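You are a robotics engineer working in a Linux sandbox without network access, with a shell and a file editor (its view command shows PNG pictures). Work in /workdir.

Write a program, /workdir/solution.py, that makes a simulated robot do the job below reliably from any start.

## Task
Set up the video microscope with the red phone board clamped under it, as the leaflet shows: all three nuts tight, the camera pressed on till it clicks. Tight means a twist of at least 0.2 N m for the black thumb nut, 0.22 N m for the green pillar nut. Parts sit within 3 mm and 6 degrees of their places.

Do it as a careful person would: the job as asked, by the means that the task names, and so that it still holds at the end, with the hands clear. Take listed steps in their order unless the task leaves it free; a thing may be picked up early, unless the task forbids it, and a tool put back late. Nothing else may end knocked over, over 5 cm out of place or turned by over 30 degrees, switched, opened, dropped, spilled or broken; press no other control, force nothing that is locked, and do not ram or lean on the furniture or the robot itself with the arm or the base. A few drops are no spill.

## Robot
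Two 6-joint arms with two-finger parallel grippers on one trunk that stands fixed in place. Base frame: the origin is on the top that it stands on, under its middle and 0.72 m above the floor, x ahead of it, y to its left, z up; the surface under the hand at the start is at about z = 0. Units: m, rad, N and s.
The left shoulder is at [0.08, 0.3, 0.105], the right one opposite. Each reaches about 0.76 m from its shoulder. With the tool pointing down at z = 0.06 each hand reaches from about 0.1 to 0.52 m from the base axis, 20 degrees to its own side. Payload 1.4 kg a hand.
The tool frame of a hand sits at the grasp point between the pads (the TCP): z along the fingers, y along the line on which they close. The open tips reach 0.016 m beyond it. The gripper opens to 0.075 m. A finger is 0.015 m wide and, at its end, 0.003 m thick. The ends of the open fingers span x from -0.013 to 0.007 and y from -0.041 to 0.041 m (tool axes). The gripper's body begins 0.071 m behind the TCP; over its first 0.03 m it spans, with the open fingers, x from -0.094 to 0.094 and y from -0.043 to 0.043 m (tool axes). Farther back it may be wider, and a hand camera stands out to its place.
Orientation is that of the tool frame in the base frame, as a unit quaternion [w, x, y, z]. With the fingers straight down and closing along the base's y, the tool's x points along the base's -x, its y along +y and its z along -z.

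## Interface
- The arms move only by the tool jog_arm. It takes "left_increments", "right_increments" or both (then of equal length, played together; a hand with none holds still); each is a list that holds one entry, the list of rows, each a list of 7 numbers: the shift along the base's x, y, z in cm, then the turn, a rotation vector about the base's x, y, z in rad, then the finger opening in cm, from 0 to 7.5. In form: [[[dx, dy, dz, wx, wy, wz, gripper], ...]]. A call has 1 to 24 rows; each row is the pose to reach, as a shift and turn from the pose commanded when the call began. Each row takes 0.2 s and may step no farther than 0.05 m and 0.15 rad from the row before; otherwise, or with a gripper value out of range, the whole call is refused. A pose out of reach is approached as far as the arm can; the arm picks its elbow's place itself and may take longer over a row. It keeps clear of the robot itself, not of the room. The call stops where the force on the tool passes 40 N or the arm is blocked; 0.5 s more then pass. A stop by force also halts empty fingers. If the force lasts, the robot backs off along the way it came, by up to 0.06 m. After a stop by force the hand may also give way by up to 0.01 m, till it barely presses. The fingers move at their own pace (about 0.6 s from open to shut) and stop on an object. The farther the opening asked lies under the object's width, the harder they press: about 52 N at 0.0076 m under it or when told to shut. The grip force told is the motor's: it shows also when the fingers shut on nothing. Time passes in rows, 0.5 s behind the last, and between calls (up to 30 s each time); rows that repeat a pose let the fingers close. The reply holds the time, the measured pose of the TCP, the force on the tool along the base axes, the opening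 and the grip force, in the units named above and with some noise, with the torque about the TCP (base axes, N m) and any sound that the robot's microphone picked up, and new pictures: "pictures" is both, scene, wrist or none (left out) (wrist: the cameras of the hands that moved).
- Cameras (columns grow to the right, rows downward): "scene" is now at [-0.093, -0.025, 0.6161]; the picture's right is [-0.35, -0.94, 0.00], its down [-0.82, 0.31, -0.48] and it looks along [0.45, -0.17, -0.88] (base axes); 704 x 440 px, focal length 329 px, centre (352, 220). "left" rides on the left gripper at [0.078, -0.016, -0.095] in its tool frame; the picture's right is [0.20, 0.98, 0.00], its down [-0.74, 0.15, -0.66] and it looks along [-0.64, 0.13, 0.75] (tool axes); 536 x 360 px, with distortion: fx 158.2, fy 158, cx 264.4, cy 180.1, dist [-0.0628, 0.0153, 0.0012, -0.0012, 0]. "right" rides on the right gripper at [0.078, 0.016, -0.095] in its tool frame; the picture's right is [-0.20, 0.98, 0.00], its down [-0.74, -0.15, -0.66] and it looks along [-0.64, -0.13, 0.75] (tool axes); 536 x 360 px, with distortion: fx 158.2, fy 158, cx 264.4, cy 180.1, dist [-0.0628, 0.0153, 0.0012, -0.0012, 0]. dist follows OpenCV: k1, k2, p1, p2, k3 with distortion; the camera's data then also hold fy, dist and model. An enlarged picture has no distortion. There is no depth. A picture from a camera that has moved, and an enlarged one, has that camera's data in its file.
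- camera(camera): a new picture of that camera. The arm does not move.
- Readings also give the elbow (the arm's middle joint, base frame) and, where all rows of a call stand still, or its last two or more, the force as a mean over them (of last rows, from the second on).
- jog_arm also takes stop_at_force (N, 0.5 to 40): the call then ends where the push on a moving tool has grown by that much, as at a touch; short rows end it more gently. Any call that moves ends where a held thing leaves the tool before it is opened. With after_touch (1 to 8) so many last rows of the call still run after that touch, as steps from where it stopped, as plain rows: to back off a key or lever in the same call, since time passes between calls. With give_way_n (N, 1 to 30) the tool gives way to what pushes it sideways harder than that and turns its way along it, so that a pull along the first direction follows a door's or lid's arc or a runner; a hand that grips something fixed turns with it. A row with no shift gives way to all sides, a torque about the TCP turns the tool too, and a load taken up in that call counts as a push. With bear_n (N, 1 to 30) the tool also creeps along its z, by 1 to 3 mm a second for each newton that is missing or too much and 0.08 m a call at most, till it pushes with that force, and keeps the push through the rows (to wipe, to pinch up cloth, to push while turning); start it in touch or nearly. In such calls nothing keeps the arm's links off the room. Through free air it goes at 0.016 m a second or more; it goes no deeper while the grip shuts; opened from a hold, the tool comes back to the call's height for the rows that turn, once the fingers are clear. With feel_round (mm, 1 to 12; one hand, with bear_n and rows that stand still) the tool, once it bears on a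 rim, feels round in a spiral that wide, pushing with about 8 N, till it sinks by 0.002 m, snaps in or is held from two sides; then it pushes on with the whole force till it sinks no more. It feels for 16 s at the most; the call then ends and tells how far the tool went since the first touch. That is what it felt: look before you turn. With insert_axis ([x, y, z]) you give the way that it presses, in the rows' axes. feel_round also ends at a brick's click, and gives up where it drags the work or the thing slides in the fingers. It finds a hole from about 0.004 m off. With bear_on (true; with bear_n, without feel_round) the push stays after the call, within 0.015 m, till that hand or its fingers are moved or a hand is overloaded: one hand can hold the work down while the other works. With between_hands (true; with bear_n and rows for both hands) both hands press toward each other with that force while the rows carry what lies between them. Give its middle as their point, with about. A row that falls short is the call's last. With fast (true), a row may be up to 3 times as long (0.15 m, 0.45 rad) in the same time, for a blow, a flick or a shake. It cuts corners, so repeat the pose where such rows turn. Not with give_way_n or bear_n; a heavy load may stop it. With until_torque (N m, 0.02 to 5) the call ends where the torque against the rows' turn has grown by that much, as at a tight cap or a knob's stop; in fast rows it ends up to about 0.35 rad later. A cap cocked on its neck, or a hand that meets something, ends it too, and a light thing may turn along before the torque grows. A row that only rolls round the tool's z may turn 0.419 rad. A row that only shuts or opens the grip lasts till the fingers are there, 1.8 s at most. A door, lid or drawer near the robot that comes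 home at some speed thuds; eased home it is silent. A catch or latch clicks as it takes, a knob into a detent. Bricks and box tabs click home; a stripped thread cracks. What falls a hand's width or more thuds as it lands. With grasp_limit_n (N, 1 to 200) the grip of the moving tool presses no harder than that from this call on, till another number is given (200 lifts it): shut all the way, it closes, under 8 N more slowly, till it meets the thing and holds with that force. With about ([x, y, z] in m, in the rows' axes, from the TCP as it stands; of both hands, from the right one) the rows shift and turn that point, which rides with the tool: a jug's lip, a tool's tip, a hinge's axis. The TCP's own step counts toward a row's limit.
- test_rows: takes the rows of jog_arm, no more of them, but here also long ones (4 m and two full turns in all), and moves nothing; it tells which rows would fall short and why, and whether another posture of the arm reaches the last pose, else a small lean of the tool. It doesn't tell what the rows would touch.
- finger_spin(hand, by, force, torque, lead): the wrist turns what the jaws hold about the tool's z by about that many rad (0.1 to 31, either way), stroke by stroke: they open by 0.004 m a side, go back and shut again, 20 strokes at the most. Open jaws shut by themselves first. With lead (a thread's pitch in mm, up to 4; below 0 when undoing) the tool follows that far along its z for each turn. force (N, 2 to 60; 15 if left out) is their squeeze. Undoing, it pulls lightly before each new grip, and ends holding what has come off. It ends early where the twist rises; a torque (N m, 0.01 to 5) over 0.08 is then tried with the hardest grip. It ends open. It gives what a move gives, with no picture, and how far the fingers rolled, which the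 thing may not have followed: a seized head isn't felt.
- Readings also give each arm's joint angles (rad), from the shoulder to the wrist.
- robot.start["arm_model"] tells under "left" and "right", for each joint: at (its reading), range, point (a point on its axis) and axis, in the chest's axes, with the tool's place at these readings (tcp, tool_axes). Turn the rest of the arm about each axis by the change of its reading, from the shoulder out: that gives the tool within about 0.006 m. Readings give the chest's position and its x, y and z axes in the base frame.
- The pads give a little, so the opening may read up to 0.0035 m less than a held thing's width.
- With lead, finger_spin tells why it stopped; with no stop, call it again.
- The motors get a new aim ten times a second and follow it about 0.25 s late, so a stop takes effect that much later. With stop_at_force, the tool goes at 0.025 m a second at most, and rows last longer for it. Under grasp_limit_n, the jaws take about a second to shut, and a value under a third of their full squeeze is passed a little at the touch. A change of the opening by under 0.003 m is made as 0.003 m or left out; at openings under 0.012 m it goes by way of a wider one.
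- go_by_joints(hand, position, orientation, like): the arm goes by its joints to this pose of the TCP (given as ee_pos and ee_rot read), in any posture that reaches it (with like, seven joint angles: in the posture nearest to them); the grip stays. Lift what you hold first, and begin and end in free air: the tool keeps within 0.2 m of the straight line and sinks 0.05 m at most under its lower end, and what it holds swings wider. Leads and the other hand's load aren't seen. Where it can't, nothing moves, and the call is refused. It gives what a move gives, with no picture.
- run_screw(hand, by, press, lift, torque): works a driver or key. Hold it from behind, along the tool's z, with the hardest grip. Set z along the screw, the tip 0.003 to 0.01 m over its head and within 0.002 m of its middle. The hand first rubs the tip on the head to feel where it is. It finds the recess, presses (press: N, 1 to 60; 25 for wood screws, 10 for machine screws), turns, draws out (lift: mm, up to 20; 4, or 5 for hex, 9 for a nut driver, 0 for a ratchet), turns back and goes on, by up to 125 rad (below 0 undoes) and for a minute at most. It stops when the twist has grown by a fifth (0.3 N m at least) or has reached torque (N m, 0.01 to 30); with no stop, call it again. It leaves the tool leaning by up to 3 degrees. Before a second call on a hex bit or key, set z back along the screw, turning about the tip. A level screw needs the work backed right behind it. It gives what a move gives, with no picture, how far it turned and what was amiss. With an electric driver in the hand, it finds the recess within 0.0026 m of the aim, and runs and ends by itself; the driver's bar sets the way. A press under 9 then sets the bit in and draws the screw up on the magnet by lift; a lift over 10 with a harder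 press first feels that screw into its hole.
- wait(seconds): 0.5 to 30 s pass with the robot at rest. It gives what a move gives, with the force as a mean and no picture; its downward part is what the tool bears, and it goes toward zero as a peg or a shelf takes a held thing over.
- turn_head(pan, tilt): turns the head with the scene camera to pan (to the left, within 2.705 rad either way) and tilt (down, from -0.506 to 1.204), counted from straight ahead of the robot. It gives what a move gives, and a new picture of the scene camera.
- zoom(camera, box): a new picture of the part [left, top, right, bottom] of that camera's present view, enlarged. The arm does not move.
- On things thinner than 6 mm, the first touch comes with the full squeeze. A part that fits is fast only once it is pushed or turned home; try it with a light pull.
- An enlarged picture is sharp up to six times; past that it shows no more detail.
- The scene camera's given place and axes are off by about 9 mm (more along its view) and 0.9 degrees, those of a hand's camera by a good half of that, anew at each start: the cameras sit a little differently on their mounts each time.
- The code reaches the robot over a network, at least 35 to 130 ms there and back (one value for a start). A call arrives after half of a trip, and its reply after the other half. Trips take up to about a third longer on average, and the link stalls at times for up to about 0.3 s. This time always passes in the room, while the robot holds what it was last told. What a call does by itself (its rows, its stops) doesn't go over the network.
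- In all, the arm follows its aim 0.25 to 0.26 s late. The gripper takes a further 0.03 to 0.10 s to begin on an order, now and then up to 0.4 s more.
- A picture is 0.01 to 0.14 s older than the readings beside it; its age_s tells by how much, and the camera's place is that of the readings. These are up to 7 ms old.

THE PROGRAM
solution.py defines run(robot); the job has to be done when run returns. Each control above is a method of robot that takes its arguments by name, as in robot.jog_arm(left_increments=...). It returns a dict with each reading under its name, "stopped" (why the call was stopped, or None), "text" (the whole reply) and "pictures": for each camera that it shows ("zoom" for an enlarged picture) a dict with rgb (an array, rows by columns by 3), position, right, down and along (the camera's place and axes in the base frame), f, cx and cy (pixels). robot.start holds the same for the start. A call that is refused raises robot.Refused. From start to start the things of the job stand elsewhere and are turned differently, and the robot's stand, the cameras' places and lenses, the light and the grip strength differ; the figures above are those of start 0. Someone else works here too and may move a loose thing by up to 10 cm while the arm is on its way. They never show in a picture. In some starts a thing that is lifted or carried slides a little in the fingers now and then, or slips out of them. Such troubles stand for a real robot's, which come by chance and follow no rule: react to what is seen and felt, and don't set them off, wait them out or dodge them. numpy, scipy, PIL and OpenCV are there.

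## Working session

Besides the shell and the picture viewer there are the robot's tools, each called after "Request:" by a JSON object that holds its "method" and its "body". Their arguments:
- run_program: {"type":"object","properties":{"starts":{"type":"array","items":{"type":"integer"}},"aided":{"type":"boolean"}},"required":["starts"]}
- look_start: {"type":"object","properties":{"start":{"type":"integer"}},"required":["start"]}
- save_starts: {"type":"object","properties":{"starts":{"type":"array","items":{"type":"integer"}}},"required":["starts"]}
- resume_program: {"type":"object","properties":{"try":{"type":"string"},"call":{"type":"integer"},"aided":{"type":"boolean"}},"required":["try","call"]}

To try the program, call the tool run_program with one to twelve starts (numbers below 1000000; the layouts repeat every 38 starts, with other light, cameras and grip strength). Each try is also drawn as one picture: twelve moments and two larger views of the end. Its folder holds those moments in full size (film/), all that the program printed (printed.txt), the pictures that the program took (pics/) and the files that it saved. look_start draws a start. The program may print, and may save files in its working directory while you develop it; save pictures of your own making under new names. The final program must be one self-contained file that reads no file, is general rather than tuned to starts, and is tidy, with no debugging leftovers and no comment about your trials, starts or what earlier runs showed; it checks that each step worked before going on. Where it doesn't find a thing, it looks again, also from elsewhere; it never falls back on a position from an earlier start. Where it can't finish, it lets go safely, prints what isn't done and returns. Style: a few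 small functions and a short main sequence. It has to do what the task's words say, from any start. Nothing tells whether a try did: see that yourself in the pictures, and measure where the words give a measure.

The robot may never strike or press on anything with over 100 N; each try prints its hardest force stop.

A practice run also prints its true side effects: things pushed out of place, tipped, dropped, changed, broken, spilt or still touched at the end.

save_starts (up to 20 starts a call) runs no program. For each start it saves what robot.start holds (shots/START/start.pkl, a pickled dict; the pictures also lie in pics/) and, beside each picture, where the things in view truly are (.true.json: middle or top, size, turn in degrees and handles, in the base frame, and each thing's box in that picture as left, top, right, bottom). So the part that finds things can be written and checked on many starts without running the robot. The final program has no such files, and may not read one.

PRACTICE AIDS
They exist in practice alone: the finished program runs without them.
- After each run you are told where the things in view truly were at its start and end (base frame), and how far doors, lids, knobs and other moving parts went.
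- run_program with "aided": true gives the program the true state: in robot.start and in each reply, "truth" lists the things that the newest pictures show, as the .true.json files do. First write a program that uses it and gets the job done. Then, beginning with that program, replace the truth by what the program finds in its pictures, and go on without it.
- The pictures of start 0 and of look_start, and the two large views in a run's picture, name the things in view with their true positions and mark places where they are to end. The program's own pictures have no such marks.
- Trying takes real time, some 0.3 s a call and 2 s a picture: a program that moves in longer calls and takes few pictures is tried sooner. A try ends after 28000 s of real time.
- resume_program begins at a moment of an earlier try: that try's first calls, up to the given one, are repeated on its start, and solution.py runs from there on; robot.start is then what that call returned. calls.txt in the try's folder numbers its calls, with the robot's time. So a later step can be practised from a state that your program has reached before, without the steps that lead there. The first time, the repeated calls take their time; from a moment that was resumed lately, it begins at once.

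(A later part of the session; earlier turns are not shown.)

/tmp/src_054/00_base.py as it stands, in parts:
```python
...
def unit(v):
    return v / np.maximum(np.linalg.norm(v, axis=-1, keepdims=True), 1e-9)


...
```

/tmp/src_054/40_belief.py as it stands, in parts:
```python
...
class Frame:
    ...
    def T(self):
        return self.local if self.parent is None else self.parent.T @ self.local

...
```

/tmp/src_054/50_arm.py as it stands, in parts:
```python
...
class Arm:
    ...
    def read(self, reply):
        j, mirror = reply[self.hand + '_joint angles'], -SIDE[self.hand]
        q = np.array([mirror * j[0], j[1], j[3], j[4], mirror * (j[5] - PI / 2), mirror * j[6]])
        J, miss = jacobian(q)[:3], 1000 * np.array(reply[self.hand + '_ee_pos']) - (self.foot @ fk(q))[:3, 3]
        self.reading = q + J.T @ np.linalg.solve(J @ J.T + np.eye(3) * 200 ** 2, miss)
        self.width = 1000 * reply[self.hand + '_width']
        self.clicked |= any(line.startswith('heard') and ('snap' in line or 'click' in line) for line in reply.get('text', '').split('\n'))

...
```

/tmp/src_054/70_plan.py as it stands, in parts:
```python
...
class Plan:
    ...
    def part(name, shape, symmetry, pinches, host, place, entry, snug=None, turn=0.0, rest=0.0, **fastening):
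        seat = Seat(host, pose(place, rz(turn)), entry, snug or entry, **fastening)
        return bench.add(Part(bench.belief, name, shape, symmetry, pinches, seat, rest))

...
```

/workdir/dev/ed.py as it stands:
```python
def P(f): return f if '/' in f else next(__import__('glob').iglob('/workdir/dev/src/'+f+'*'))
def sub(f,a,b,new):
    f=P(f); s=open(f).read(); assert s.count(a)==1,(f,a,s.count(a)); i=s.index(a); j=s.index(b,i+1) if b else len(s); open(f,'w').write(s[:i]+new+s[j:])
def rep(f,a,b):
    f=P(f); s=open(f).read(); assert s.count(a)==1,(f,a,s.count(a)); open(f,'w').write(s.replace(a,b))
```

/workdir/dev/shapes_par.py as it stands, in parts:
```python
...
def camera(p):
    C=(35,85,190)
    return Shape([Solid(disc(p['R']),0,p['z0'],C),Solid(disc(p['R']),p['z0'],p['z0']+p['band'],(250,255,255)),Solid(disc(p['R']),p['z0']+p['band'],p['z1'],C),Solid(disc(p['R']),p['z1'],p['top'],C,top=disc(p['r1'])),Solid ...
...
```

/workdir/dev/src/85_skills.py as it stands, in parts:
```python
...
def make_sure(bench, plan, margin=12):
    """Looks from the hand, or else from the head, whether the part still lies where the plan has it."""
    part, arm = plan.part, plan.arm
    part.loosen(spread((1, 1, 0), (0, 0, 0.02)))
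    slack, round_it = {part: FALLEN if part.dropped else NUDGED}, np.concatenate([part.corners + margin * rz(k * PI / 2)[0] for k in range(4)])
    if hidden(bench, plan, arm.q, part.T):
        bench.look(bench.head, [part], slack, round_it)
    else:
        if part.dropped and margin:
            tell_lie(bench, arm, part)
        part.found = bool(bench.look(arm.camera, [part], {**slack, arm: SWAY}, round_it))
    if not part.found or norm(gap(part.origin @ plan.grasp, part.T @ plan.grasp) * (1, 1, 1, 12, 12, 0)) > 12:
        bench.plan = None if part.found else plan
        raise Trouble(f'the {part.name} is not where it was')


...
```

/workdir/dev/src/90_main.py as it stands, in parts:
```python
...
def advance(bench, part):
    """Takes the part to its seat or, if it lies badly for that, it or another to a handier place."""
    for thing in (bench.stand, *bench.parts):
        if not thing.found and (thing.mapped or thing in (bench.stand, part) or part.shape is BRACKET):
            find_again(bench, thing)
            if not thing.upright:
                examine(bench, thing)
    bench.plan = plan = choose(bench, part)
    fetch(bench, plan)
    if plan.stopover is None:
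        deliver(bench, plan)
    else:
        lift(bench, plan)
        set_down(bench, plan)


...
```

```bash
cd /workdir; awk -F'[][ ]' '$2>=737 && $2<=850' runs/054_start40/dbg.txt | grep -v "stand:" | cut -c1-210 | grep -v "find merit 0.[0-2]" | head -90
```

```text
[737 1398s] TROUBLE the monitor bracket slipped out of the fingers; trying again in ['deliver', 'carry', 'travel', 'swing', 'swing', 'send', 'send']
[738 1400s]   grip (43,) width 42.9 squeeze 0.1
[738 1400s] SEARCH monitor bracket
[740 1400s]   find merit 0.38 [ 253. -375.    2.]
[744 1416s]   find merit 0.59 [ 247. -374.   10.]
[744 1416s]   find merit 0.30 [ 314. -489.   15.]
[744 1416s]   find merit 0.47 [ 256. -382.   20.]
[744 1416s]   find merit 0.34 [ 264. -372.    5.]
[744 1416s] FOUND monitor bracket [ 253. -380.   -0.] up 1.00 views 2
[744 1416s] ===== monitor bracket right pinch 0 tilt 20 drop 0 sweep 0 cost 0.5 STOPOVER [414.57  12.  ] from [ 253. -380.   -0.] cpu 6 LEAN 0.00 j3 -0.037
[747 1451s] see#425 r monitor bracket: ok sc 0.90 n 352 moved (0.9 -1.2 -0.9 | -0.1 0.3 0.1) sd (3.2 2.4 1.7 | 0.5 0.6 1.3) px/mm 2.1
[748 1454s]   settle r 1 calls, miss (-1.2 -0.1 -0.4 | -0.1 0.2 -0.2) F [-0.8 -0.1 -0.2] sag 
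[749 1454s] see#426 r monitor bracket: ok sc 0.89 n 375 moved (-0.0 0.2 -0.1 | -0.0 0.2 -0.0) sd (1.2 1.3 0.5 | 0.3 0.3 1.2) px/mm 2.5
[750 1457s]   settle r 1 calls, miss (0.4 0.1 -0.1 | 0.0 -0.2 -0.2) F [-0.1 -0.4  2.1] sag 
[751 1458s]   grip (0, 200) width 28.9 squeeze 57.9
[753 1460s] see#427 r monitor bracket: ok sc 0.80 n 354 moved (0.1 -0.6 0.1 | -0.0 0.1 -0.1) sd (0.4 0.7 1.0 | 1.1 0.6 0.4) px/mm 2.6
[754 1460s] see#428 s monitor bracket: ok sc 0.80 n 45 moved (-0.5 -0.7 -0.5 | -0.2 -0.1 -0.1) sd (1.1 1.1 0.7 | 0.3 0.4 0.5) px/mm 2.1
[754 1460s] in hand (-0.5 -0.1 -0.0 | 0.1 -0.0 0.1)
[757 1479s] see#429 r monitor bracket: ok sc 0.78 n 354 moved (-0.0 -0.1 0.1 | -0.1 0.2 0.1) sd (0.4 0.3 0.3 | 0.3 0.2 0.2) px/mm 2.6
[758 1482s]   settle r 1 calls, miss (-1.2 -0.1 -1.1 | -0.2 0.2 -0.1) F [-0.2 -0.4 -0.3] sag 
[761 1486s]   grip (43,) width 42.9 squeeze 0.0
[762 1487s] ===== monitor bracket left pinch 0 tilt 58 drop 0 sweep 0 cost 0.9  from [414.  13.   0.] cpu 1 LEAN 0.00 j3 -0.073
[765 1497s]   grip (43,) width 42.5 squeeze 0.0
[768 1502s] see#430 l monitor bracket: ok sc 0.93 n 185 moved (5.0 -2.6 -0.3 | 0.1 -0.1 0.1) sd (25.1 25.2 3.2 | 0.5 0.5 11.5) px/mm 3.5
[768 1502s] TROUBLE the monitor bracket is not where it was; trying again in ['fetch', 'make_sure']
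[768 1502s] ===== monitor bracket right pinch w30 tilt 30 drop 0 sweep 0 cost 4.0 lean 56 STOPOVER [364.57 188.  ] from [413.  10.  24.] cpu 8 LEAN 0.98 j3 -0.037
[773 1522s] see#431 r monitor bracket: ok sc 0.81 n 306 moved (0.3 -0.4 -0.5 | -0.4 -0.6 -0.3) sd (25.1 25.2 3.0 | 2.9 2.9 11.5) px/mm 1.8
[773 1522s] TROUBLE the monitor bracket is not where it was; trying again in ['fetch', 'make_sure']
[773 1522s] ===== monitor bracket left pinch 0 tilt 45 drop 0 sweep 0 cost 1.4  from [418.  14.   3.] cpu 1 LEAN 0.00 j3 -0.073
[778 1537s] see#432 l monitor bracket: NO sc 0.31 n 277 moved (-1.6 -4.0 0.9 | -5.9 4.0 0.2) sd (3.3 4.0 3.4 | 2.0 1.3 1.4) px/mm 3.1
[778 1537s] TROUBLE the monitor bracket is not where it was; trying again in ['fetch', 'make_sure']
[779 1540s] SEARCH monitor bracket
[781 1540s]   find merit 0.83 [415.  11.  -1.]
[781 1540s]   find merit 0.43 [396.   7.  25.]
[781 1540s]   find merit 0.80 [415.  11.  23.]
[781 1540s]   find merit 0.37 [512. -62.   9.]
[781 1540s] FOUND monitor bracket [415.  11.  -0.] up 1.00 views 1
[781 1540s] ===== monitor bracket left pinch 0 tilt 58 drop 0 sweep 0 cost 0.9  from [415.  11.  -0.] cpu 1 LEAN 0.00 j3 -0.071
[784 1555s] see#433 l monitor bracket: ok sc 0.93 n 180 moved (-17.9 8.9 0.9 | 0.3 0.4 0.1) sd (25.1 25.2 1.8 | 0.4 0.4 11.5) px/mm 3.6
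[784 1555s] TROUBLE the monitor bracket is not where it was; trying again in ['fetch', 'make_sure']
[784 1555s] ===== monitor bracket left pinch w21 tilt -58s14 drop 0 sweep 0 cost 5.8 lean 51 STOPOVER [420. 144.] from [415.  12.  24.] cpu 8 LEAN 0.90 j3 -0.078
[786 1567s]   grip (46.3,) width 46.8 squeeze 0.1
[789 1568s] see#434 l monitor bracket: ok sc 0.96 n 246 moved (-0.6 -1.3 -0.7 | -0.0 -0.3 -0.2) sd (2.1 2.3 1.9 | 0.4 0.4 1.2) px/mm 3.2
[790 1572s]   settle l 1 calls, miss (0.0 0.2 -0.9 | -0.0 0.3 0.3) F [-0.2 -0.1 -0.1] sag 
[791 1572s] see#435 l monitor bracket: ok sc 0.97 n 85 moved (0.1 0.6 0.2 | -0.1 -0.2 0.1) sd (1.5 1.5 0.7 | 0.3 0.2 1.2) px/mm 3.5
[793 1577s]   settle l 2 calls, miss (-0.6 0.2 0.0 | -0.1 0.1 -0.0) F [ 0.  -0.3 -0.3] sag [-3. -2.  4. -8.  1.  5.]
[794 1578s]   grip (0, 200) width 20.3 squeeze 58.4
[796 1580s] see#436 l monitor bracket: ok sc 0.93 n 85 moved (2.0 -1.0 -0.1 | -0.2 -0.0 1.0) sd (2.4 0.7 2.7 | 1.5 1.8 1.5) px/mm 3.3
[797 1580s] see#437 s monitor bracket: NO sc 1.00 n 10 moved (-0.1 1.2 -0.3 | 0.2 0.4 -0.6) sd (1.8 2.0 0.9 | 0.4 0.9 0.8) px/mm 2.3
[797 1580s] in hand (-2.4 -0.3 2.9 | -0.7 -0.5 -0.7)
[800 1588s] see#438 l monitor bracket: ok sc 0.97 n 79 moved (-0.3 0.2 0.2 | 0.0 -0.4 0.2) sd (0.2 0.6 0.6 | 0.9 0.5 0.5) px/mm 3.4
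[801 1591s]   settle l 1 calls, miss (0.1 0.5 -2.4 | 0.3 0.9 0.2) F [-1.  -0.5  0.3] sag 
[804 1595s] TEXT jog_arm ['heard: thud']
[804 1595s]   grip (33.8,) width 33.9 squeeze 0.0
[805 1598s] SEARCH monitor bracket
[807 1598s]   find merit 0.43 [424. 123.  28.]
[807 1598s]   find merit 0.52 [434. -21.  15.]
[807 1598s]   find merit 0.80 [422. 102.  26.]
[807 1598s]   find merit 0.52 [410. -21.  15.]
[807 1598s] FOUND monitor bracket [422. 102.  24.] up -1.00 views 1
[809 1613s]   grip (75.0,) width 74.9 squeeze 0.0
[812 1617s] see#439 l monitor bracket: ok sc 0.90 n 265 moved (-1.6 -1.5 -0.4 | 0.0 -0.2 -0.5) sd (3.5 3.0 2.4 | 0.4 0.7 0.6) px/mm 2.1
[812 1617s] ===== monitor bracket left pinch w30 tilt 30 drop 0 sweep 0 cost 3.9 lean 56 STOPOVER [440.  24.] from [421. 102.  24.] cpu 9 LEAN 0.98 j3 -0.074
[814 1630s]   grip (43,) width 42.9 squeeze 0.0
[817 1635s] see#440 l monitor bracket: ok sc 0.74 n 208 moved (1.4 0.1 1.3 | -0.1 -0.1 0.1) sd (2.9 2.6 2.4 | 0.5 0.6 1.3) px/mm 1.6
[818 1638s]   settle l 1 calls, miss (0.2 1.4 0.3 | -0.1 0.4 0.1) F [ 0.1  0.7 -0.5] sag 
[819 1638s] see#441 l monitor bracket: ok sc 0.68 n 224 moved (-0.5 -1.2 0.3 | -0.1 0.1 -0.1) sd (1.2 1.4 0.9 | 0.4 0.5 1.2) px/mm 1.8
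[820 1641s]   settle l 1 calls, miss (0.1 1.3 0.1 | -0.2 0.4 0.1) F [-1.  -0.1  0. ] sag 
[821 1642s]   grip (0, 200) width 29.3 squeeze 58.1
[823 1644s] see#442 l monitor bracket: ok sc 0.88 n 288 moved (0.1 -0.6 -0.3 | 0.1 0.3 -0.3) sd (0.2 0.7 1.0 | 1.1 0.4 0.4) px/mm 1.9
[824 1644s] see#443 s monitor bracket: ok sc 0.99 n 381 moved (0.8 2.0 -1.7 | 0.1 -0.8 0.2) sd (1.5 1.6 1.1 | 0.6 0.5 0.5) px/mm 2.4
[824 1644s] in hand (0.9 0.0 1.4 | -0.0 -0.2 0.2)
[827 1651s] see#444 l monitor bracket: ok sc 0.90 n 272 moved (-0.0 -0.2 0.1 | 0.1 0.1 0.2) sd (0.2 0.4 0.3 | 0.3 0.2 0.3) px/mm 1.9
[828 1654s]   settle l 1 calls, miss (0.1 0.8 -1.6 | 0.5 0.8 0.0) F [-0.3  0.3 -0.7] sag 
[831 1658s] TEXT jog_arm ['heard: thud']
[831 1658s]   grip (43,) width 43.3 squeeze 0.1
[832 1662s] SEARCH monitor bracket
[834 1662s]   find merit 0.50 [467. -60.  -2.]
[834 1662s]   find merit 0.38 [480. -79.  -5.]
[834 1662s]   find merit 0.37 [456. -85.   2.]
[834 1662s] FOUND monitor bracket [466. -29.  13.] up 0.99 views 1
[834 1662s] ===== monitor bracket left pinch 0 tilt 58 drop 0 sweep 0 cost 0.8  from [466. -29.  13.] cpu 1 LEAN 0.00 j3 -0.087
[837 1679s] see#445 l monitor bracket: NO sc 0.21 n 105 moved (2.8 19.2 2.8 | 0.0 -0.5 -0.2) sd (4.2 9.7 3.3 | 0.6 0.9 1.5) px/mm 3.6
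[837 1679s] TROUBLE the monitor bracket is not where it was; trying again in ['fetch', 'make_sure']
[838 1682s] SEARCH monitor bracket
[840 1682s]   find merit 0.74 [454.   2.   3.]
[840 1682s]   find merit 0.68 [454.   2.  27.]
[840 1682s]   find merit 0.31 [ 461. -121.   15.]
[840 1682s] FOUND monitor bracket [452.   3.   0.] up 1.00 views 1
[840 1682s] ===== monitor bracket left pinch 1 tilt 56 drop 0 sweep 0 cost 1.6  from [452.   3.   0.] cpu 1 LEAN 0.00 j3 -0.076
```

```bash
cd /workdir; cat dev/mont.py; python3 dev/mont.py 3 0.75 runs/054_start40/s04{25,30,31,33,39,46}.jpg; ls runs/054_start40/pics | wc -l; ls runs/054_start40/pics | sed -n '1,5p'; cat dev/t_tell.py | head -40
```

```text
import cv2, numpy as np, sys, glob
def mont(fs,cols,out,scale=1,label=True):
    ims=[]
    for f in fs:
        im=cv2.imread(f) if isinstance(f,str) else f
        if scale!=1: im=cv2.resize(im,None,fx=scale,fy=scale,interpolation=cv2.INTER_AREA if scale<1 else cv2.INTER_CUBIC)
        if label and isinstance(f,str): cv2.putText(im,f.split('/')[-1][:-4],(4,14),0,0.45,(0,0,255),1)
        ims.append(im)
    H=max(i.shape[0] for i in ims); W=max(i.shape[1] for i in ims)
    rows=-(-len(ims)//cols); big=np.zeros((rows*H,cols*W,3),np.uint8)
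    for k,im in enumerate(ims): big[k//cols*H:k//cols*H+im.shape[0],k%cols*W:k%cols*W+im.shape[1]]=im
    cv2.imwrite(out,big)
if __name__=='__main__':
    mont(sys.argv[3:],int(sys.argv[1]),'/workdir/m.png',float(sys.argv[2]))
998
000_left.json
000_left.png
000_right.json
000_right.png
000_scene.json
import sys,glob
exec(open('/workdir/dev/ck.py').read())
class P: pass
KIT={}
def kit():
    class B:
        belief=Belief(); things=[]
        def add(s,t): s.things.append(t); return t
    b=B(); b.stand=Thing(b.belief,'stand',STAND); add_kit(b); return {t.name:t for t in b.things}
KIT=kit()
def records(pat='runs/05[1-9]_*/lie.pkl'):
    for f in sorted(glob.glob(pat)):
        with open(f,'rb') as fo:
            while True:
                try: o=pickle.load(fo)
                except EOFError: break
                C=o['C']; o['view']=View(dict(rgb=cv2.imdecode(o['jpg'],1),f=o['f'],cx=o['centre'][0]+.5,cy=o['centre'][1]+.5,position=C[:3,3]/1000,right=C[:3,0],down=C[:3,1],along=C[:3,2]))
                o['others']=[(SHAPES[n] if isinstance(n,str) else fingers(round(n[1]),n[2]),U) for n,U in o['others'] if isinstance(n,str) or 0<=n[1]<80]
                p=KIT[o['name']]; m=apply(o['T'],p.shape.middle)
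                t=min(o['truth'],key=lambda t:norm(1000*np.array(t['centre'])-m),default=None)
                o['tilt']=t and t['tilt']; o['off']=t and norm(1000*np.array(t['centre'])-m); o['id']=f.split('/')[1][9:]+':'+str(o['call']); o['part']=p; p.dropped=True; p.rest=0
                yield o
```

View /workdir/m.png

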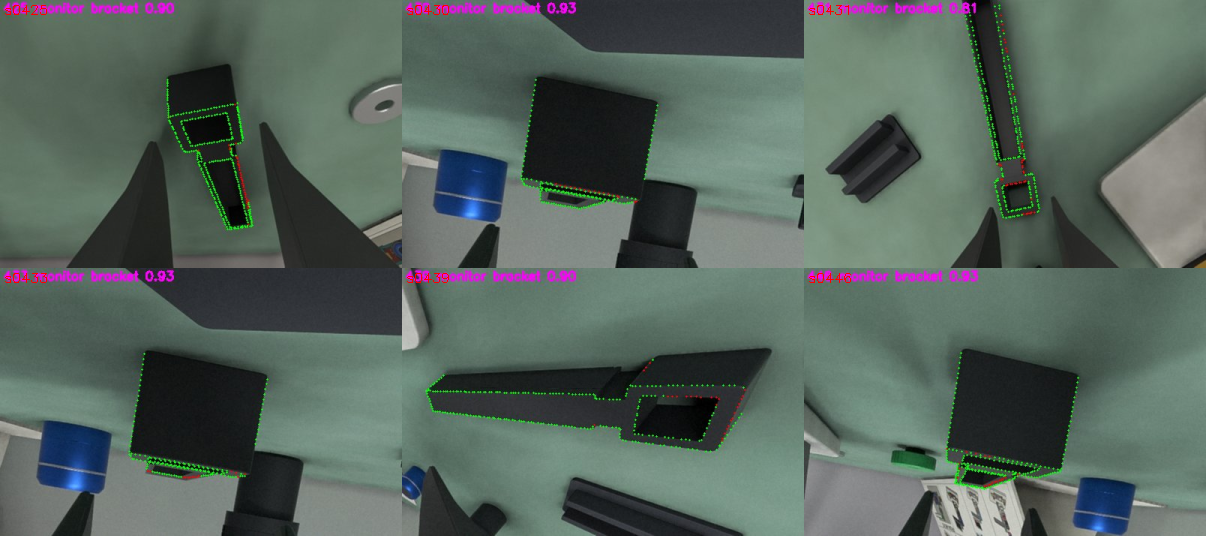

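```bash
cd /workdir; cat > /tmp/e3.py <<'EOF'
exec(open('/workdir/dev/ed.py').read())
rep('85',"        if part.dropped and margin:\n","        if part.dropped and margin and unit(arm.camera.T[:3, 3] - part.middle)[2] > 0.55:\n")
rep('90',"            if not thing.upright:\n                examine","            if thing.dropped:\n                examine")
EOF
python3 /tmp/e3.py; w(){ awk -F'[][ ]' -v a=$2 -v b=$3 '$2>=a && $2<=b' runs/054_start$1/dbg.txt | grep -v "stand:" | cut -c1-200 | grep -v "find merit 0.[0-2]"; echo; }; w 43 170 200;  w 43 870 905; w 150 670 705
```

```text
[170 286s] see#62 s teal cradle: ok sc 0.97 n 90 moved (0.1 0.2 0.2 | -0.2 0.0 -0.2) sd (0.2 0.3 0.4 | 0.3 0.3 0.2) px/mm 1.6
[170 286s] RESULT teal cradle True (-0.3 0.5 -0.1 | 0.3 -0.5 0.0)
[170 286s] CHECKPOINT 1 170
[170 286s] ===== red phone board right pinch 0 tilt 0 drop 0 sweep 0 cost 0.8  from [290.  23.   8.] cpu 0 LEAN 0.00 j3 -0.010
[174 299s]   grip (53,) width 53.5 squeeze 0.1
[176 302s] see#63 r red phone board: ok sc 0.92 n 454 moved (0.8 -2.0 2.9 | -0.6 -0.3 0.4) sd (2.8 2.9 2.3 | 0.6 0.5 1.3) px/mm 2.3
[177 305s]   settle r 1 calls, miss (0.2 -0.1 -0.3 | -0.0 -0.0 -0.2) F [ 0.5  1.4 -0.3] sag 
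[178 305s] see#64 r red phone board: ok sc 0.95 n 474 moved (-0.6 -0.2 0.1 | -0.2 -0.1 0.1) sd (1.4 1.3 0.7 | 0.3 0.4 1.2) px/mm 2.9
[179 307s]   settle r 1 calls, miss (-0.3 -0.4 -0.2 | -0.1 0.3 0.1) F [ 0.4 -0.6 -0.3] sag 
[180 309s]   grip (0, 200) width 33.7 squeeze 59.7
[180 309s] TROUBLE the fingers did not shut on the red phone board; trying again in ['fetch', 'take_hold']
[181 310s]   grip (53,) width 52.7 squeeze 0.1
[181 310s] ===== red phone board right pinch 0 tilt 40 drop 0 sweep 0 cost 1.3  from [290.  24.   8.] cpu 0 LEAN 0.00 j3 -0.019
[184 316s] see#65 r red phone board: ok sc 0.85 n 407 moved (4.8 -1.2 0.3 | 0.9 -0.2 -0.3) sd (12.3 12.3 2.5 | 0.5 0.6 11.5) px/mm 3.6
[185 319s]   settle r 1 calls, miss (-0.1 -0.6 -1.0 | -0.1 0.1 -0.1) F [-1.1  0.3 -0.1] sag 
[186 319s] see#66 r red phone board: ok sc 0.77 n 430 moved (-0.4 1.5 -0.5 | 0.4 0.1 0.1) sd (1.4 1.4 0.6 | 0.3 0.3 1.2) px/mm 4.6
[188 324s]   settle r 2 calls, miss (0.4 -1.2 -0.4 | 0.1 0.0 -0.1) F [-0.6  0.  -0.7] sag [-1. -3.  2. -1. -1. -1.]
[189 326s]   grip (0, 200) width 38.7 squeeze 60.6
[191 327s] see#67 r red phone board: ok sc 0.71 n 432 moved (-0.5 0.2 0.1 | 0.0 0.2 0.1) sd (0.3 0.7 1.0 | 1.1 0.4 0.4) px/mm 4.9
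[192 327s] see#68 s red phone board: ok sc 0.89 n 232 moved (-0.4 1.6 0.5 | 0.1 -0.8 -0.6) sd (2.0 1.7 0.8 | 0.3 0.4 0.6) px/mm 2.6
[192 327s] in hand (-1.1 0.2 0.8 | 0.1 -0.0 -0.0)
[195 352s] attend 352 mm 25 deg
[198 352s] see#71 r red phone board: ok sc 0.71 n 437 moved (-0.3 -0.6 0.4 | 0.1 0.3 0.3) sd (0.2 0.5 0.6 | 0.8 0.3 0.3) px/mm 5.0
[199 352s] see#73 r teal cradle: ok sc 0.96 n 183 moved (-0.0 0.2 -0.1 | -0.3 0.8 -0.2) sd (0.2 0.3 0.3 | 0.3 0.4 0.3) px/mm 3.4
[199 352s] see#74 r red phone board: ok sc 0.77 n 389 moved (-0.0 -0.1 -0.1 | -0.1 0.1 0.0) sd (0.2 0.4 0.2 | 0.3 0.2 0.2) px/mm 3.5
[200 352s] see#76 l teal cradle: ok sc 0.96 n 190 moved (0.0 0.0 -0.1 | 0.2 -0.0 0.0) sd (0.2 0.4 0.3 | 0.2 0.3 0.2) px/mm 2.9
[200 352s] see#77 l red phone board: ok sc 0.80 n 328 moved (0.2 0.7 -0.8 | -0.1 -0.3 -0.4) sd (0.2 0.5 0.3 | 0.3 0.3 0.3) px/mm 2.9

[870 1598s] see#502 l focus arm: ok sc 0.82 n 179 moved (-0.0 -0.8 0.1 | 0.5 -0.4 -0.2) sd (0.4 0.5 0.7 | 0.2 0.3 0.3) px/mm 2.6
[870 1598s] see#503 l monitor bracket: ok sc 0.85 n 370 moved (0.2 0.2 -0.3 | -0.2 -0.0 0.3) sd (0.4 0.4 0.5 | 0.2 0.2 0.2) px/mm 2.1
[870 1598s] see#504 l washer: ok sc 0.98 n 88 moved (0.0 0.3 -0.2 | -0.0 -0.3 0.3) sd (0.3 0.3 0.4 | 0.3 0.3 1.0) px/mm 2.5
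[870 1598s] see#505 l green nut: ok sc 0.90 n 47 moved (-0.6 -1.2 0.7 | 0.3 -0.4 0.0) sd (0.4 0.6 0.5 | 0.3 0.3 0.4) px/mm 2.5
[871 1598s] see#507 s focus arm: ok sc 0.74 n 342 moved (0.1 0.1 0.1 | 0.4 -0.4 -0.1) sd (0.2 0.2 0.3 | 0.2 0.2 0.2) px/mm 3.5
[871 1598s] see#508 s monitor bracket: ok sc 0.82 n 355 moved (-0.2 -0.0 -0.0 | 0.1 0.1 0.2) sd (0.2 0.2 0.3 | 0.2 0.2 0.2) px/mm 3.3
[871 1598s] see#509 s washer: ok sc 0.96 n 141 moved (-0.1 0.1 0.1 | 0.1 -0.1 -0.3) sd (0.3 0.2 0.3 | 0.3 0.3 0.9) px/mm 3.7
[871 1598s] see#510 s green nut: ok sc 0.97 n 36 moved (0.3 -0.1 0.2 | 0.2 0.1 -0.1) sd (0.3 0.2 0.3 | 0.3 0.3 0.4) px/mm 4.0
[872 1602s]   settle r 1 calls, miss (0.1 -1.3 -0.8 | -0.3 0.0 0.1) F [ 0.2 -0.2  0.1] sag 
[875 1602s] see#513 r green nut: ok sc 0.83 n 152 moved (0.0 0.1 -0.1 | -0.3 0.2 0.0) sd (0.2 0.4 0.6 | 0.7 0.4 0.5) px/mm 6.3
[876 1602s] see#515 r focus arm: ok sc 0.87 n 206 moved (0.2 -0.8 0.8 | -0.6 0.1 0.1) sd (0.8 0.9 0.5 | 0.3 0.3 0.3) px/mm 2.9
[876 1602s] see#516 r monitor bracket: ok sc 0.87 n 223 moved (-0.2 0.9 -0.9 | 0.7 0.3 0.5) sd (0.2 0.3 0.4 | 0.2 0.2 0.3) px/mm 4.6
[876 1602s] see#517 r washer: ok sc 0.97 n 123 moved (-0.1 -0.3 0.4 | 0.5 -0.2 -0.1) sd (0.2 0.3 0.3 | 0.3 0.3 0.8) px/mm 2.9
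[876 1602s] see#518 r green nut: ok sc 0.91 n 125 moved (0.0 0.1 -0.0 | -0.0 -0.0 -0.0) sd (0.2 0.3 0.2 | 0.3 0.3 0.5) px/mm 3.1
[877 1602s] see#520 l focus arm: ok sc 0.75 n 209 moved (0.2 -0.4 -0.7 | 0.1 -0.0 -0.1) sd (0.3 0.4 0.4 | 0.2 0.2 0.2) px/mm 2.6
[877 1602s] see#521 l monitor bracket: ok sc 0.85 n 364 moved (0.0 0.0 -0.2 | -0.1 -0.1 -0.1) sd (0.3 0.3 0.3 | 0.2 0.2 0.2) px/mm 2.1
[877 1602s] see#522 l washer: ok sc 0.98 n 88 moved (-0.1 0.2 -0.1 | -0.2 -0.1 0.3) sd (0.3 0.3 0.3 | 0.2 0.3 0.8) px/mm 2.5
[877 1602s] see#523 l green nut: ok sc 0.78 n 48 moved (-0.1 -0.1 -0.3 | 0.2 0.2 0.0) sd (0.3 0.4 0.3 | 0.3 0.3 0.5) px/mm 2.5
[878 1602s] see#525 s focus arm: ok sc 0.74 n 375 moved (0.1 0.1 0.0 | 0.3 -0.3 -0.0) sd (0.2 0.2 0.3 | 0.2 0.2 0.2) px/mm 3.5
[878 1602s] see#526 s monitor bracket: ok sc 0.82 n 312 moved (-0.2 0.0 -0.1 | 0.1 0.1 0.2) sd (0.2 0.2 0.3 | 0.2 0.2 0.2) px/mm 3.3
[878 1602s] see#527 s washer: ok sc 0.95 n 116 moved (-0.1 0.0 0.1 | 0.0 -0.3 -0.1) sd (0.2 0.2 0.3 | 0.2 0.2 0.7) px/mm 3.7
[878 1602s] see#528 s green nut: ok sc 0.90 n 36 moved (0.2 0.1 0.2 | 0.2 0.1 -0.2) sd (0.3 0.2 0.3 | 0.3 0.2 0.5) px/mm 3.8
[880 1611s] WIGGLE green hop (-0.2 -0.4 9.5 | 0.1 -0.3 0.3) level 14.0 rest 7.5 F [ 0.7 -0.6  4.7]
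[881 1613s] FELT (0.3 0.6 9.8 | 0.9 -2.1 0.2) F [-0.6 -1.   7.9]
[883 1615s]     slide: off (0.4 0.6 10.3 | 1.4 -3.2 0.6) aim [ 0.3 -0.3 -5.8] F [0.5 0.4 4.3] T  w 32.8
[884 1620s] ROCK green ros (0.4 0.5 10.5 | 1.9 -4.0 0.7) level 14.0 rest 7.5 F [-0.2 -0.2  2.8]
[885 1621s]     slide: off (0.5 0.2 10.7 | 2.2 -4.9 1.1) aim [ 0.1  0.4 -6.1] F [-0.1  0.4  4.1] T  w 32.8
[886 1626s] ROCK green ros (0.5 0.4 10.8 | 2.5 -5.6 1.4) level 14.0 rest 7.5 F [ 0.4 -0.4  3.7]
[887 1627s]     slide: off (0.5 0.4 11.0 | 2.9 -6.6 1.4) aim [ 0.3  0.2 -6.4] F [ 0.4 -0.5  5.8] T  w 32.8
[888 1632s] ROCK green ros (0.4 1.0 11.1 | 3.3 -6.9 1.5) level 14.0 rest 7.5 F [-0.5 -0.2  4.8]
[889 1633s]     slide: off (0.7 0.6 11.5 | 4.0 -7.9 1.6) aim [ 0.   0.6 -6.8] F [-1.   0.   5.7] T  w 32.8
[890 1638s] ROCK green ros (1.1 0.2 11.7 | 4.3 -8.5 1.8) level 14.0 rest 7.5 F [-0.9 -0.7  3.7]
[890 1638s] TROUBLE the green nut does not go down; trying again in ['deliver', 'slide', 'slide']
[892 1639s] see#529 r green nut: ok sc 0.85 n 153 moved (-0.0 -0.2 -0.1 | -1.3 -0.1 -0.1) sd (0.2 0.5 0.7 | 0.9 0.4 0.5) px/mm 6.3
[893 1639s] see#530 s green nut: ok sc 0.92 n 48 moved (-0.1 -0.1 -0.1 | -0.1 0.0 0.4) sd (0.6 0.7 0.5 | 0.3 0.3 0.5) px/mm 3.9
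[893 1639s] in hand (0.0 -0.0 -0.3 | -0.0 2.0 -0.2)
[896 1650s] see#531 r green nut: ok sc 0.85 n 151 moved (0.1 0.0 -0.0 | -0.2 0.0 -0.0) sd (0.3 0.2 0.2 | 0.3 0.3 0.5) px/mm 6.3
[899 1658s]   settle r 3 calls, miss (-0.1 0.2 3.0 | 0.3 -0.1 -0.1) F [-0.2 -0.8 -0.3] sag [-1.  2. -9.  2.  0.  8.]
[902 1662s]   grip (47.2,) width 46.6 squeeze 0.1
[903 1664s] ===== green nut left pinch 0 tilt 53 drop 0 sweep 90 cost 1.6  from [352. 173.   0.] cpu 1 LEAN 0.00 j3 0.135

[671 1264s] attend 365 mm 26 deg
[674 1264s] see#471 r washer: ok sc 0.85 n 159 moved (-0.8 0.1 0.5 | -0.1 -0.3 -0.0) sd (0.6 0.2 0.7 | 0.4 0.8 0.4) px/mm 6.4
[675 1264s] see#473 r monitor bracket: ok sc 0.87 n 475 moved (1.0 -0.1 -1.0 | -0.1 -0.7 0.1) sd (0.9 0.5 1.3 | 0.3 0.3 0.3) px/mm 2.4
[675 1264s] see#474 r washer: ok sc 0.91 n 139 moved (-0.5 0.0 0.3 | -0.1 -0.2 -0.1) sd (0.5 0.2 0.4 | 0.3 0.3 0.4) px/mm 3.1
[676 1264s] see#476 l monitor bracket: ok sc 0.76 n 352 moved (0.3 -0.1 -0.4 | -0.3 -0.4 -0.1) sd (0.5 0.6 0.7 | 0.2 0.3 0.3) px/mm 2.2
[676 1264s] see#477 l washer: ok sc 0.78 n 38 moved (1.0 -0.1 -1.3 | -0.1 0.1 0.0) sd (0.7 0.5 0.7 | 0.3 0.3 0.5) px/mm 2.7
[677 1264s] see#479 s monitor bracket: ok sc 0.86 n 530 moved (-0.1 -0.3 0.2 | -0.0 -0.2 0.0) sd (0.3 0.3 0.3 | 0.2 0.2 0.2) px/mm 2.7
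[677 1264s] see#480 s washer: ok sc 0.96 n 116 moved (-0.1 -0.1 0.1 | -0.0 -0.3 -0.1) sd (0.4 0.3 0.3 | 0.2 0.3 0.5) px/mm 3.1
[679 1270s]   settle r 2 calls, miss (0.1 0.3 0.5 | -0.0 0.0 0.1) F [ 0.6  0.8 -1.1] sag [-1. -2. -0.  0. -3. 13.]
[682 1270s] see#483 r washer: ok sc 0.83 n 157 moved (-0.5 0.1 0.4 | -0.1 -0.2 -0.0) sd (0.4 0.2 0.6 | 0.3 0.8 0.5) px/mm 6.4
[683 1270s] see#485 r monitor bracket: ok sc 0.81 n 460 moved (0.4 -0.9 -0.0 | -0.1 -0.3 -0.2) sd (0.4 0.3 0.5 | 0.2 0.2 0.3) px/mm 2.9
[683 1270s] see#486 r washer: ok sc 0.89 n 145 moved (-0.1 0.0 0.1 | -0.1 -0.2 -0.0) sd (0.4 0.2 0.3 | 0.3 0.3 0.5) px/mm 3.6
[684 1270s] see#488 l monitor bracket: ok sc 0.73 n 324 moved (0.2 0.2 0.2 | -0.2 -0.1 -0.2) sd (0.3 0.4 0.4 | 0.2 0.2 0.2) px/mm 2.2
[684 1270s] see#489 l washer: ok sc 0.98 n 43 moved (-0.2 0.1 0.3 | -0.5 0.1 0.0) sd (0.4 0.4 0.4 | 0.3 0.3 0.5) px/mm 2.7
[685 1270s] see#491 s monitor bracket: ok sc 0.85 n 367 moved (0.0 -0.1 0.0 | -0.0 -0.0 0.2) sd (0.3 0.2 0.3 | 0.2 0.2 0.2) px/mm 2.7
[685 1270s] see#492 s washer: ok sc 0.94 n 114 moved (0.0 0.2 -0.1 | 0.0 0.0 -0.0) sd (0.3 0.2 0.3 | 0.2 0.3 0.5) px/mm 3.0
[687 1279s] WIGGLE washer hop (1.9 -1.0 15.4 | -0.1 -0.3 -0.0) level 21.2 rest 0.0 F [ 2.6 -0.6  1.6]
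[688 1280s]     slide: off (2.5 -0.9 14.0 | 0.0 -1.4 -0.0) aim [-0.2 -0.1 -8.5] F [ 0.4 -0.8  4. ] T  w 28.8
[689 1286s] ROCK washer ros (2.4 -0.1 14.4 | -0.2 -2.0 0.1) level 21.2 rest 0.0 F [ 1.5 -0.9  4. ]
[690 1287s]     slide: off (2.7 0.0 14.2 | -0.2 -3.3 0.1) aim [ 0.2 -0.1 -9.8] F [ 0.2 -0.4  4.2] T  w 28.8
[691 1292s] ROCK washer ros (2.8 0.0 14.4 | -0.1 -4.1 -0.0) level 21.2 rest 0.0 F [ 1.  -0.4  4.6]
[692 1293s]     slide: off (2.9 -0.1 13.9 | -0.0 -5.7 0.1) aim [ 0.4  0.1 -9.4] F [0.1 0.6 4. ] T  w 28.5
[693 1298s] ROCK washer ros (2.8 0.4 11.0 | -0.1 -5.9 0.1) level 21.2 rest 0.0 F [-0.8 -0.7 -2.4]
[694 1300s]     slide: off (3.2 0.5 10.5 | -0.1 -7.2 0.1) aim [-0.  -0.1 -9.4] F [-1.   0.3  2.7] T  w 28.5
[695 1305s] ROCK washer ros (3.1 -0.2 7.2 | -0.2 -7.2 -0.1) level 21.2 rest 0.0 F [0.7 0.6 0.4]
[695 1305s] TROUBLE the washer does not go down; trying again in ['deliver', 'slide', 'slide']
[697 1308s]   grip (40,) width 39.5 squeeze 0.1
[701 1309s] see#496 r washer: ok sc 0.94 n 63 moved (-0.1 0.4 1.3 | 1.7 -1.9 0.0) sd (0.8 0.8 1.3 | 1.2 1.2 1.2) px/mm 1.4
[702 1309s] see#498 l washer: ok sc 0.98 n 71 moved (0.8 0.2 -0.3 | -0.9 0.5 0.1) sd (0.7 0.4 0.6 | 0.6 0.6 1.1) px/mm 1.7
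[703 1309s] see#500 s washer: ok sc 0.95 n 65 moved (-0.2 -0.0 -0.1 | 0.1 -0.4 -0.1) sd (0.3 0.3 0.3 | 0.4 0.4 1.1) px/mm 1.6
[703 1309s] RESULT washer True (0.5 0.2 0.6 | 1.2 -1.6 0.1)
[703 1309s] CHECKPOINT 12 703
[703 1309s] ===== green nut right pinch 0 tilt 30 drop 0 sweep 90 cost 1.3  from [ 538. -206.   -0.] cpu 1 LEAN 0.00 j3 0.008
```

```bash
cd /workdir; grep -H "slipped out" runs/04[0-9]_*/dbg.txt runs/05[2-4]_*/dbg.txt | sed 's/runs\///; s/\/dbg.txt//; s/TROUBLE the//; s/slipped out of the fingers; trying again in//' | cut -c1-150; ls -d runs/04[0-9]_* runs/05[2-4]_* | wc -l; echo; grep -h "FELT" runs/05[2-4]_*/dbg.txt | awk '{print $6}' | sort -n | tr '\n' ' '
```

```text
040_start12:[696 1400s]  washer  ['deliver', 'carry', 'travel', 'swing', 'swing', 'send']
040_start6:[220 391s]  right gold clamp  ['lift', 'lift', 'line', 'send']
040_start6:[971 1971s]  zoom lens  ['deliver', 'carry', 'travel', 'swing', 'swing', 'send']
041_start0:[998 1923s]  zoom lens  ['deliver', 'carry', 'travel', 'swing', 'swing', 'send', 'send']
041_start1:[333 583s]  left thumb nut  ['deliver', 'screw_down', 'send', 'send', 'send']
041_start10:[365 713s]  right thumb nut  ['deliver', 'screw_down', 'send', 'send', 'send']
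041_start10:[958 1695s]  green nut  ['deliver', 'screw_down', 'send', 'send', 'send']
041_start10:[1024 1839s]  green nut  ['deliver', 'screw_down', 'send', 'send', 'send']
041_start10:[1044 1899s]  zoom lens  ['deliver', 'carry', 'travel', 'swing', 'swing', 'send', 'send']
041_start15:[310 499s]  left thumb nut  ['deliver', 'screw_down', 'send', 'send', 'send']
041_start15:[536 962s]  left thumb nut  ['deliver', 'screw_down', 'send', 'send', 'send']
041_start7:[875 1596s]  green nut  ['deliver', 'screw_down', 'send', 'send', 'send']
041_start7:[1171 2625s]  green nut  ['deliver', 'screw_down', 'send', 'send', 'send']
041_start7:[2740 7506s]  green nut  ['deliver', 'enter', 'glide', 'send', 'send']
041_start7:[2831 7689s]  zoom lens  ['deliver', 'carry', 'travel', 'swing', 'swing', 'send', 'send']
041_start8:[1199 2252s]  zoom lens  ['deliver', 'carry', 'travel', 'swing', 'swing', 'send', 'send']
041_start9:[70 134s]  teal cradle  ['deliver', 'carry', 'travel', 'swing', 'swing', 'send', 'send']
041_start9:[507 1028s]  ring lamp  ['deliver', 'lift', 'lift', 'line', 'send', 'send']
041_start9:[527 1068s]  ring lamp  ['deliver', 'lift', 'lift', 'line', 'send', 'send']
041_start9:[884 1724s]  zoom lens  ['deliver', 'carry', 'travel', 'swing', 'swing', 'send', 'send']
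043_start5:[67 120s]  teal cradle  ['deliver', 'carry', 'travel', 'swing', 'swing', 'send', 'send']
045_start1:[496 1022s]  right thumb nut  ['recover', 'set_down', 'travel', 'swing', 'swing', 'send', 'send']
045_start11:[570 1150s]  right thumb nut  ['deliver', 'screw_down', 'send', 'send', 'send']
045_start19:[476 933s]  right thumb nut  ['deliver', 'screw_down', 'send', 'send', 'send']
048_start5:[264 412s]  left thumb nut  ['deliver', 'carry', 'travel', 'swing', 'swing', 'send', 'send']
048_start5:[773 1475s]  monitor bracket  ['deliver', 'carry', 'travel', 'swing', 'swing', 'send', 'send']
048_start5:[859 1638s]  monitor bracket  ['deliver', 'carry', 'travel', 'swing', 'swing', 'send', 'send']
049_start20:[632 1208s]  focus arm  ['set_down', 'travel', 'swing', 'swing', 'send', 'send']
049_start21:[74 140s]  teal cradle  ['set_down', 'travel', 'swing', 'swing', 'send', 'send']
049_start21:[932 1669s]  monitor bracket  ['set_down', 'travel', 'swing', 'swing', 'send', 'send']
052_start29:[77 138s]  teal cradle  ['lift', 'lift', 'line', 'send', 'send']
052_start33:[65 122s]  teal cradle  ['deliver', 'lift', 'lift', 'line', 'send', 'send']
052_start37:[977 1866s]  blue camera  ['deliver', 'carry', 'travel', 'swing', 'swing', 'send', 'send']
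054_start39:[105 250s]  teal cradle  ['deliver', 'carry', 'settle', 'settle', 'glide', 'send', 'send']
054_start40:[737 1398s]  monitor bracket  ['deliver', 'carry', 'travel', 'swing', 'swing', 'send', 'send']
85

4.4 4.8 4.9 5.1 5.1 5.3 5.3 5.4 5.4 5.5 5.5 5.5 5.5 5.6 5.6 5.7 5.7 5.7 5.7 5.7 5.7 5.7 5.7 5.7 5.7 5.7 5.8 5.8 5.8 5.8 5.9 5.9 5.9 5.9 5.9 5.9 5.9 5.9 5.9 6.0 6.0 6.0 6.0 6.0 6.0 6.0 6.0 6.0 6.0 6.0 6.0 6.1 6.1 6.3 6.5 6.8 7.6 7.9 7.9 7.9 7.9 8.1 8.1 8.2 8.2 8.2 8.2 8.4 8.4 8.4 8.4 8.5 8.5 8.5 8.7 8.7 8.7 8.8 8.8 8.9 9.0 9.8 
```

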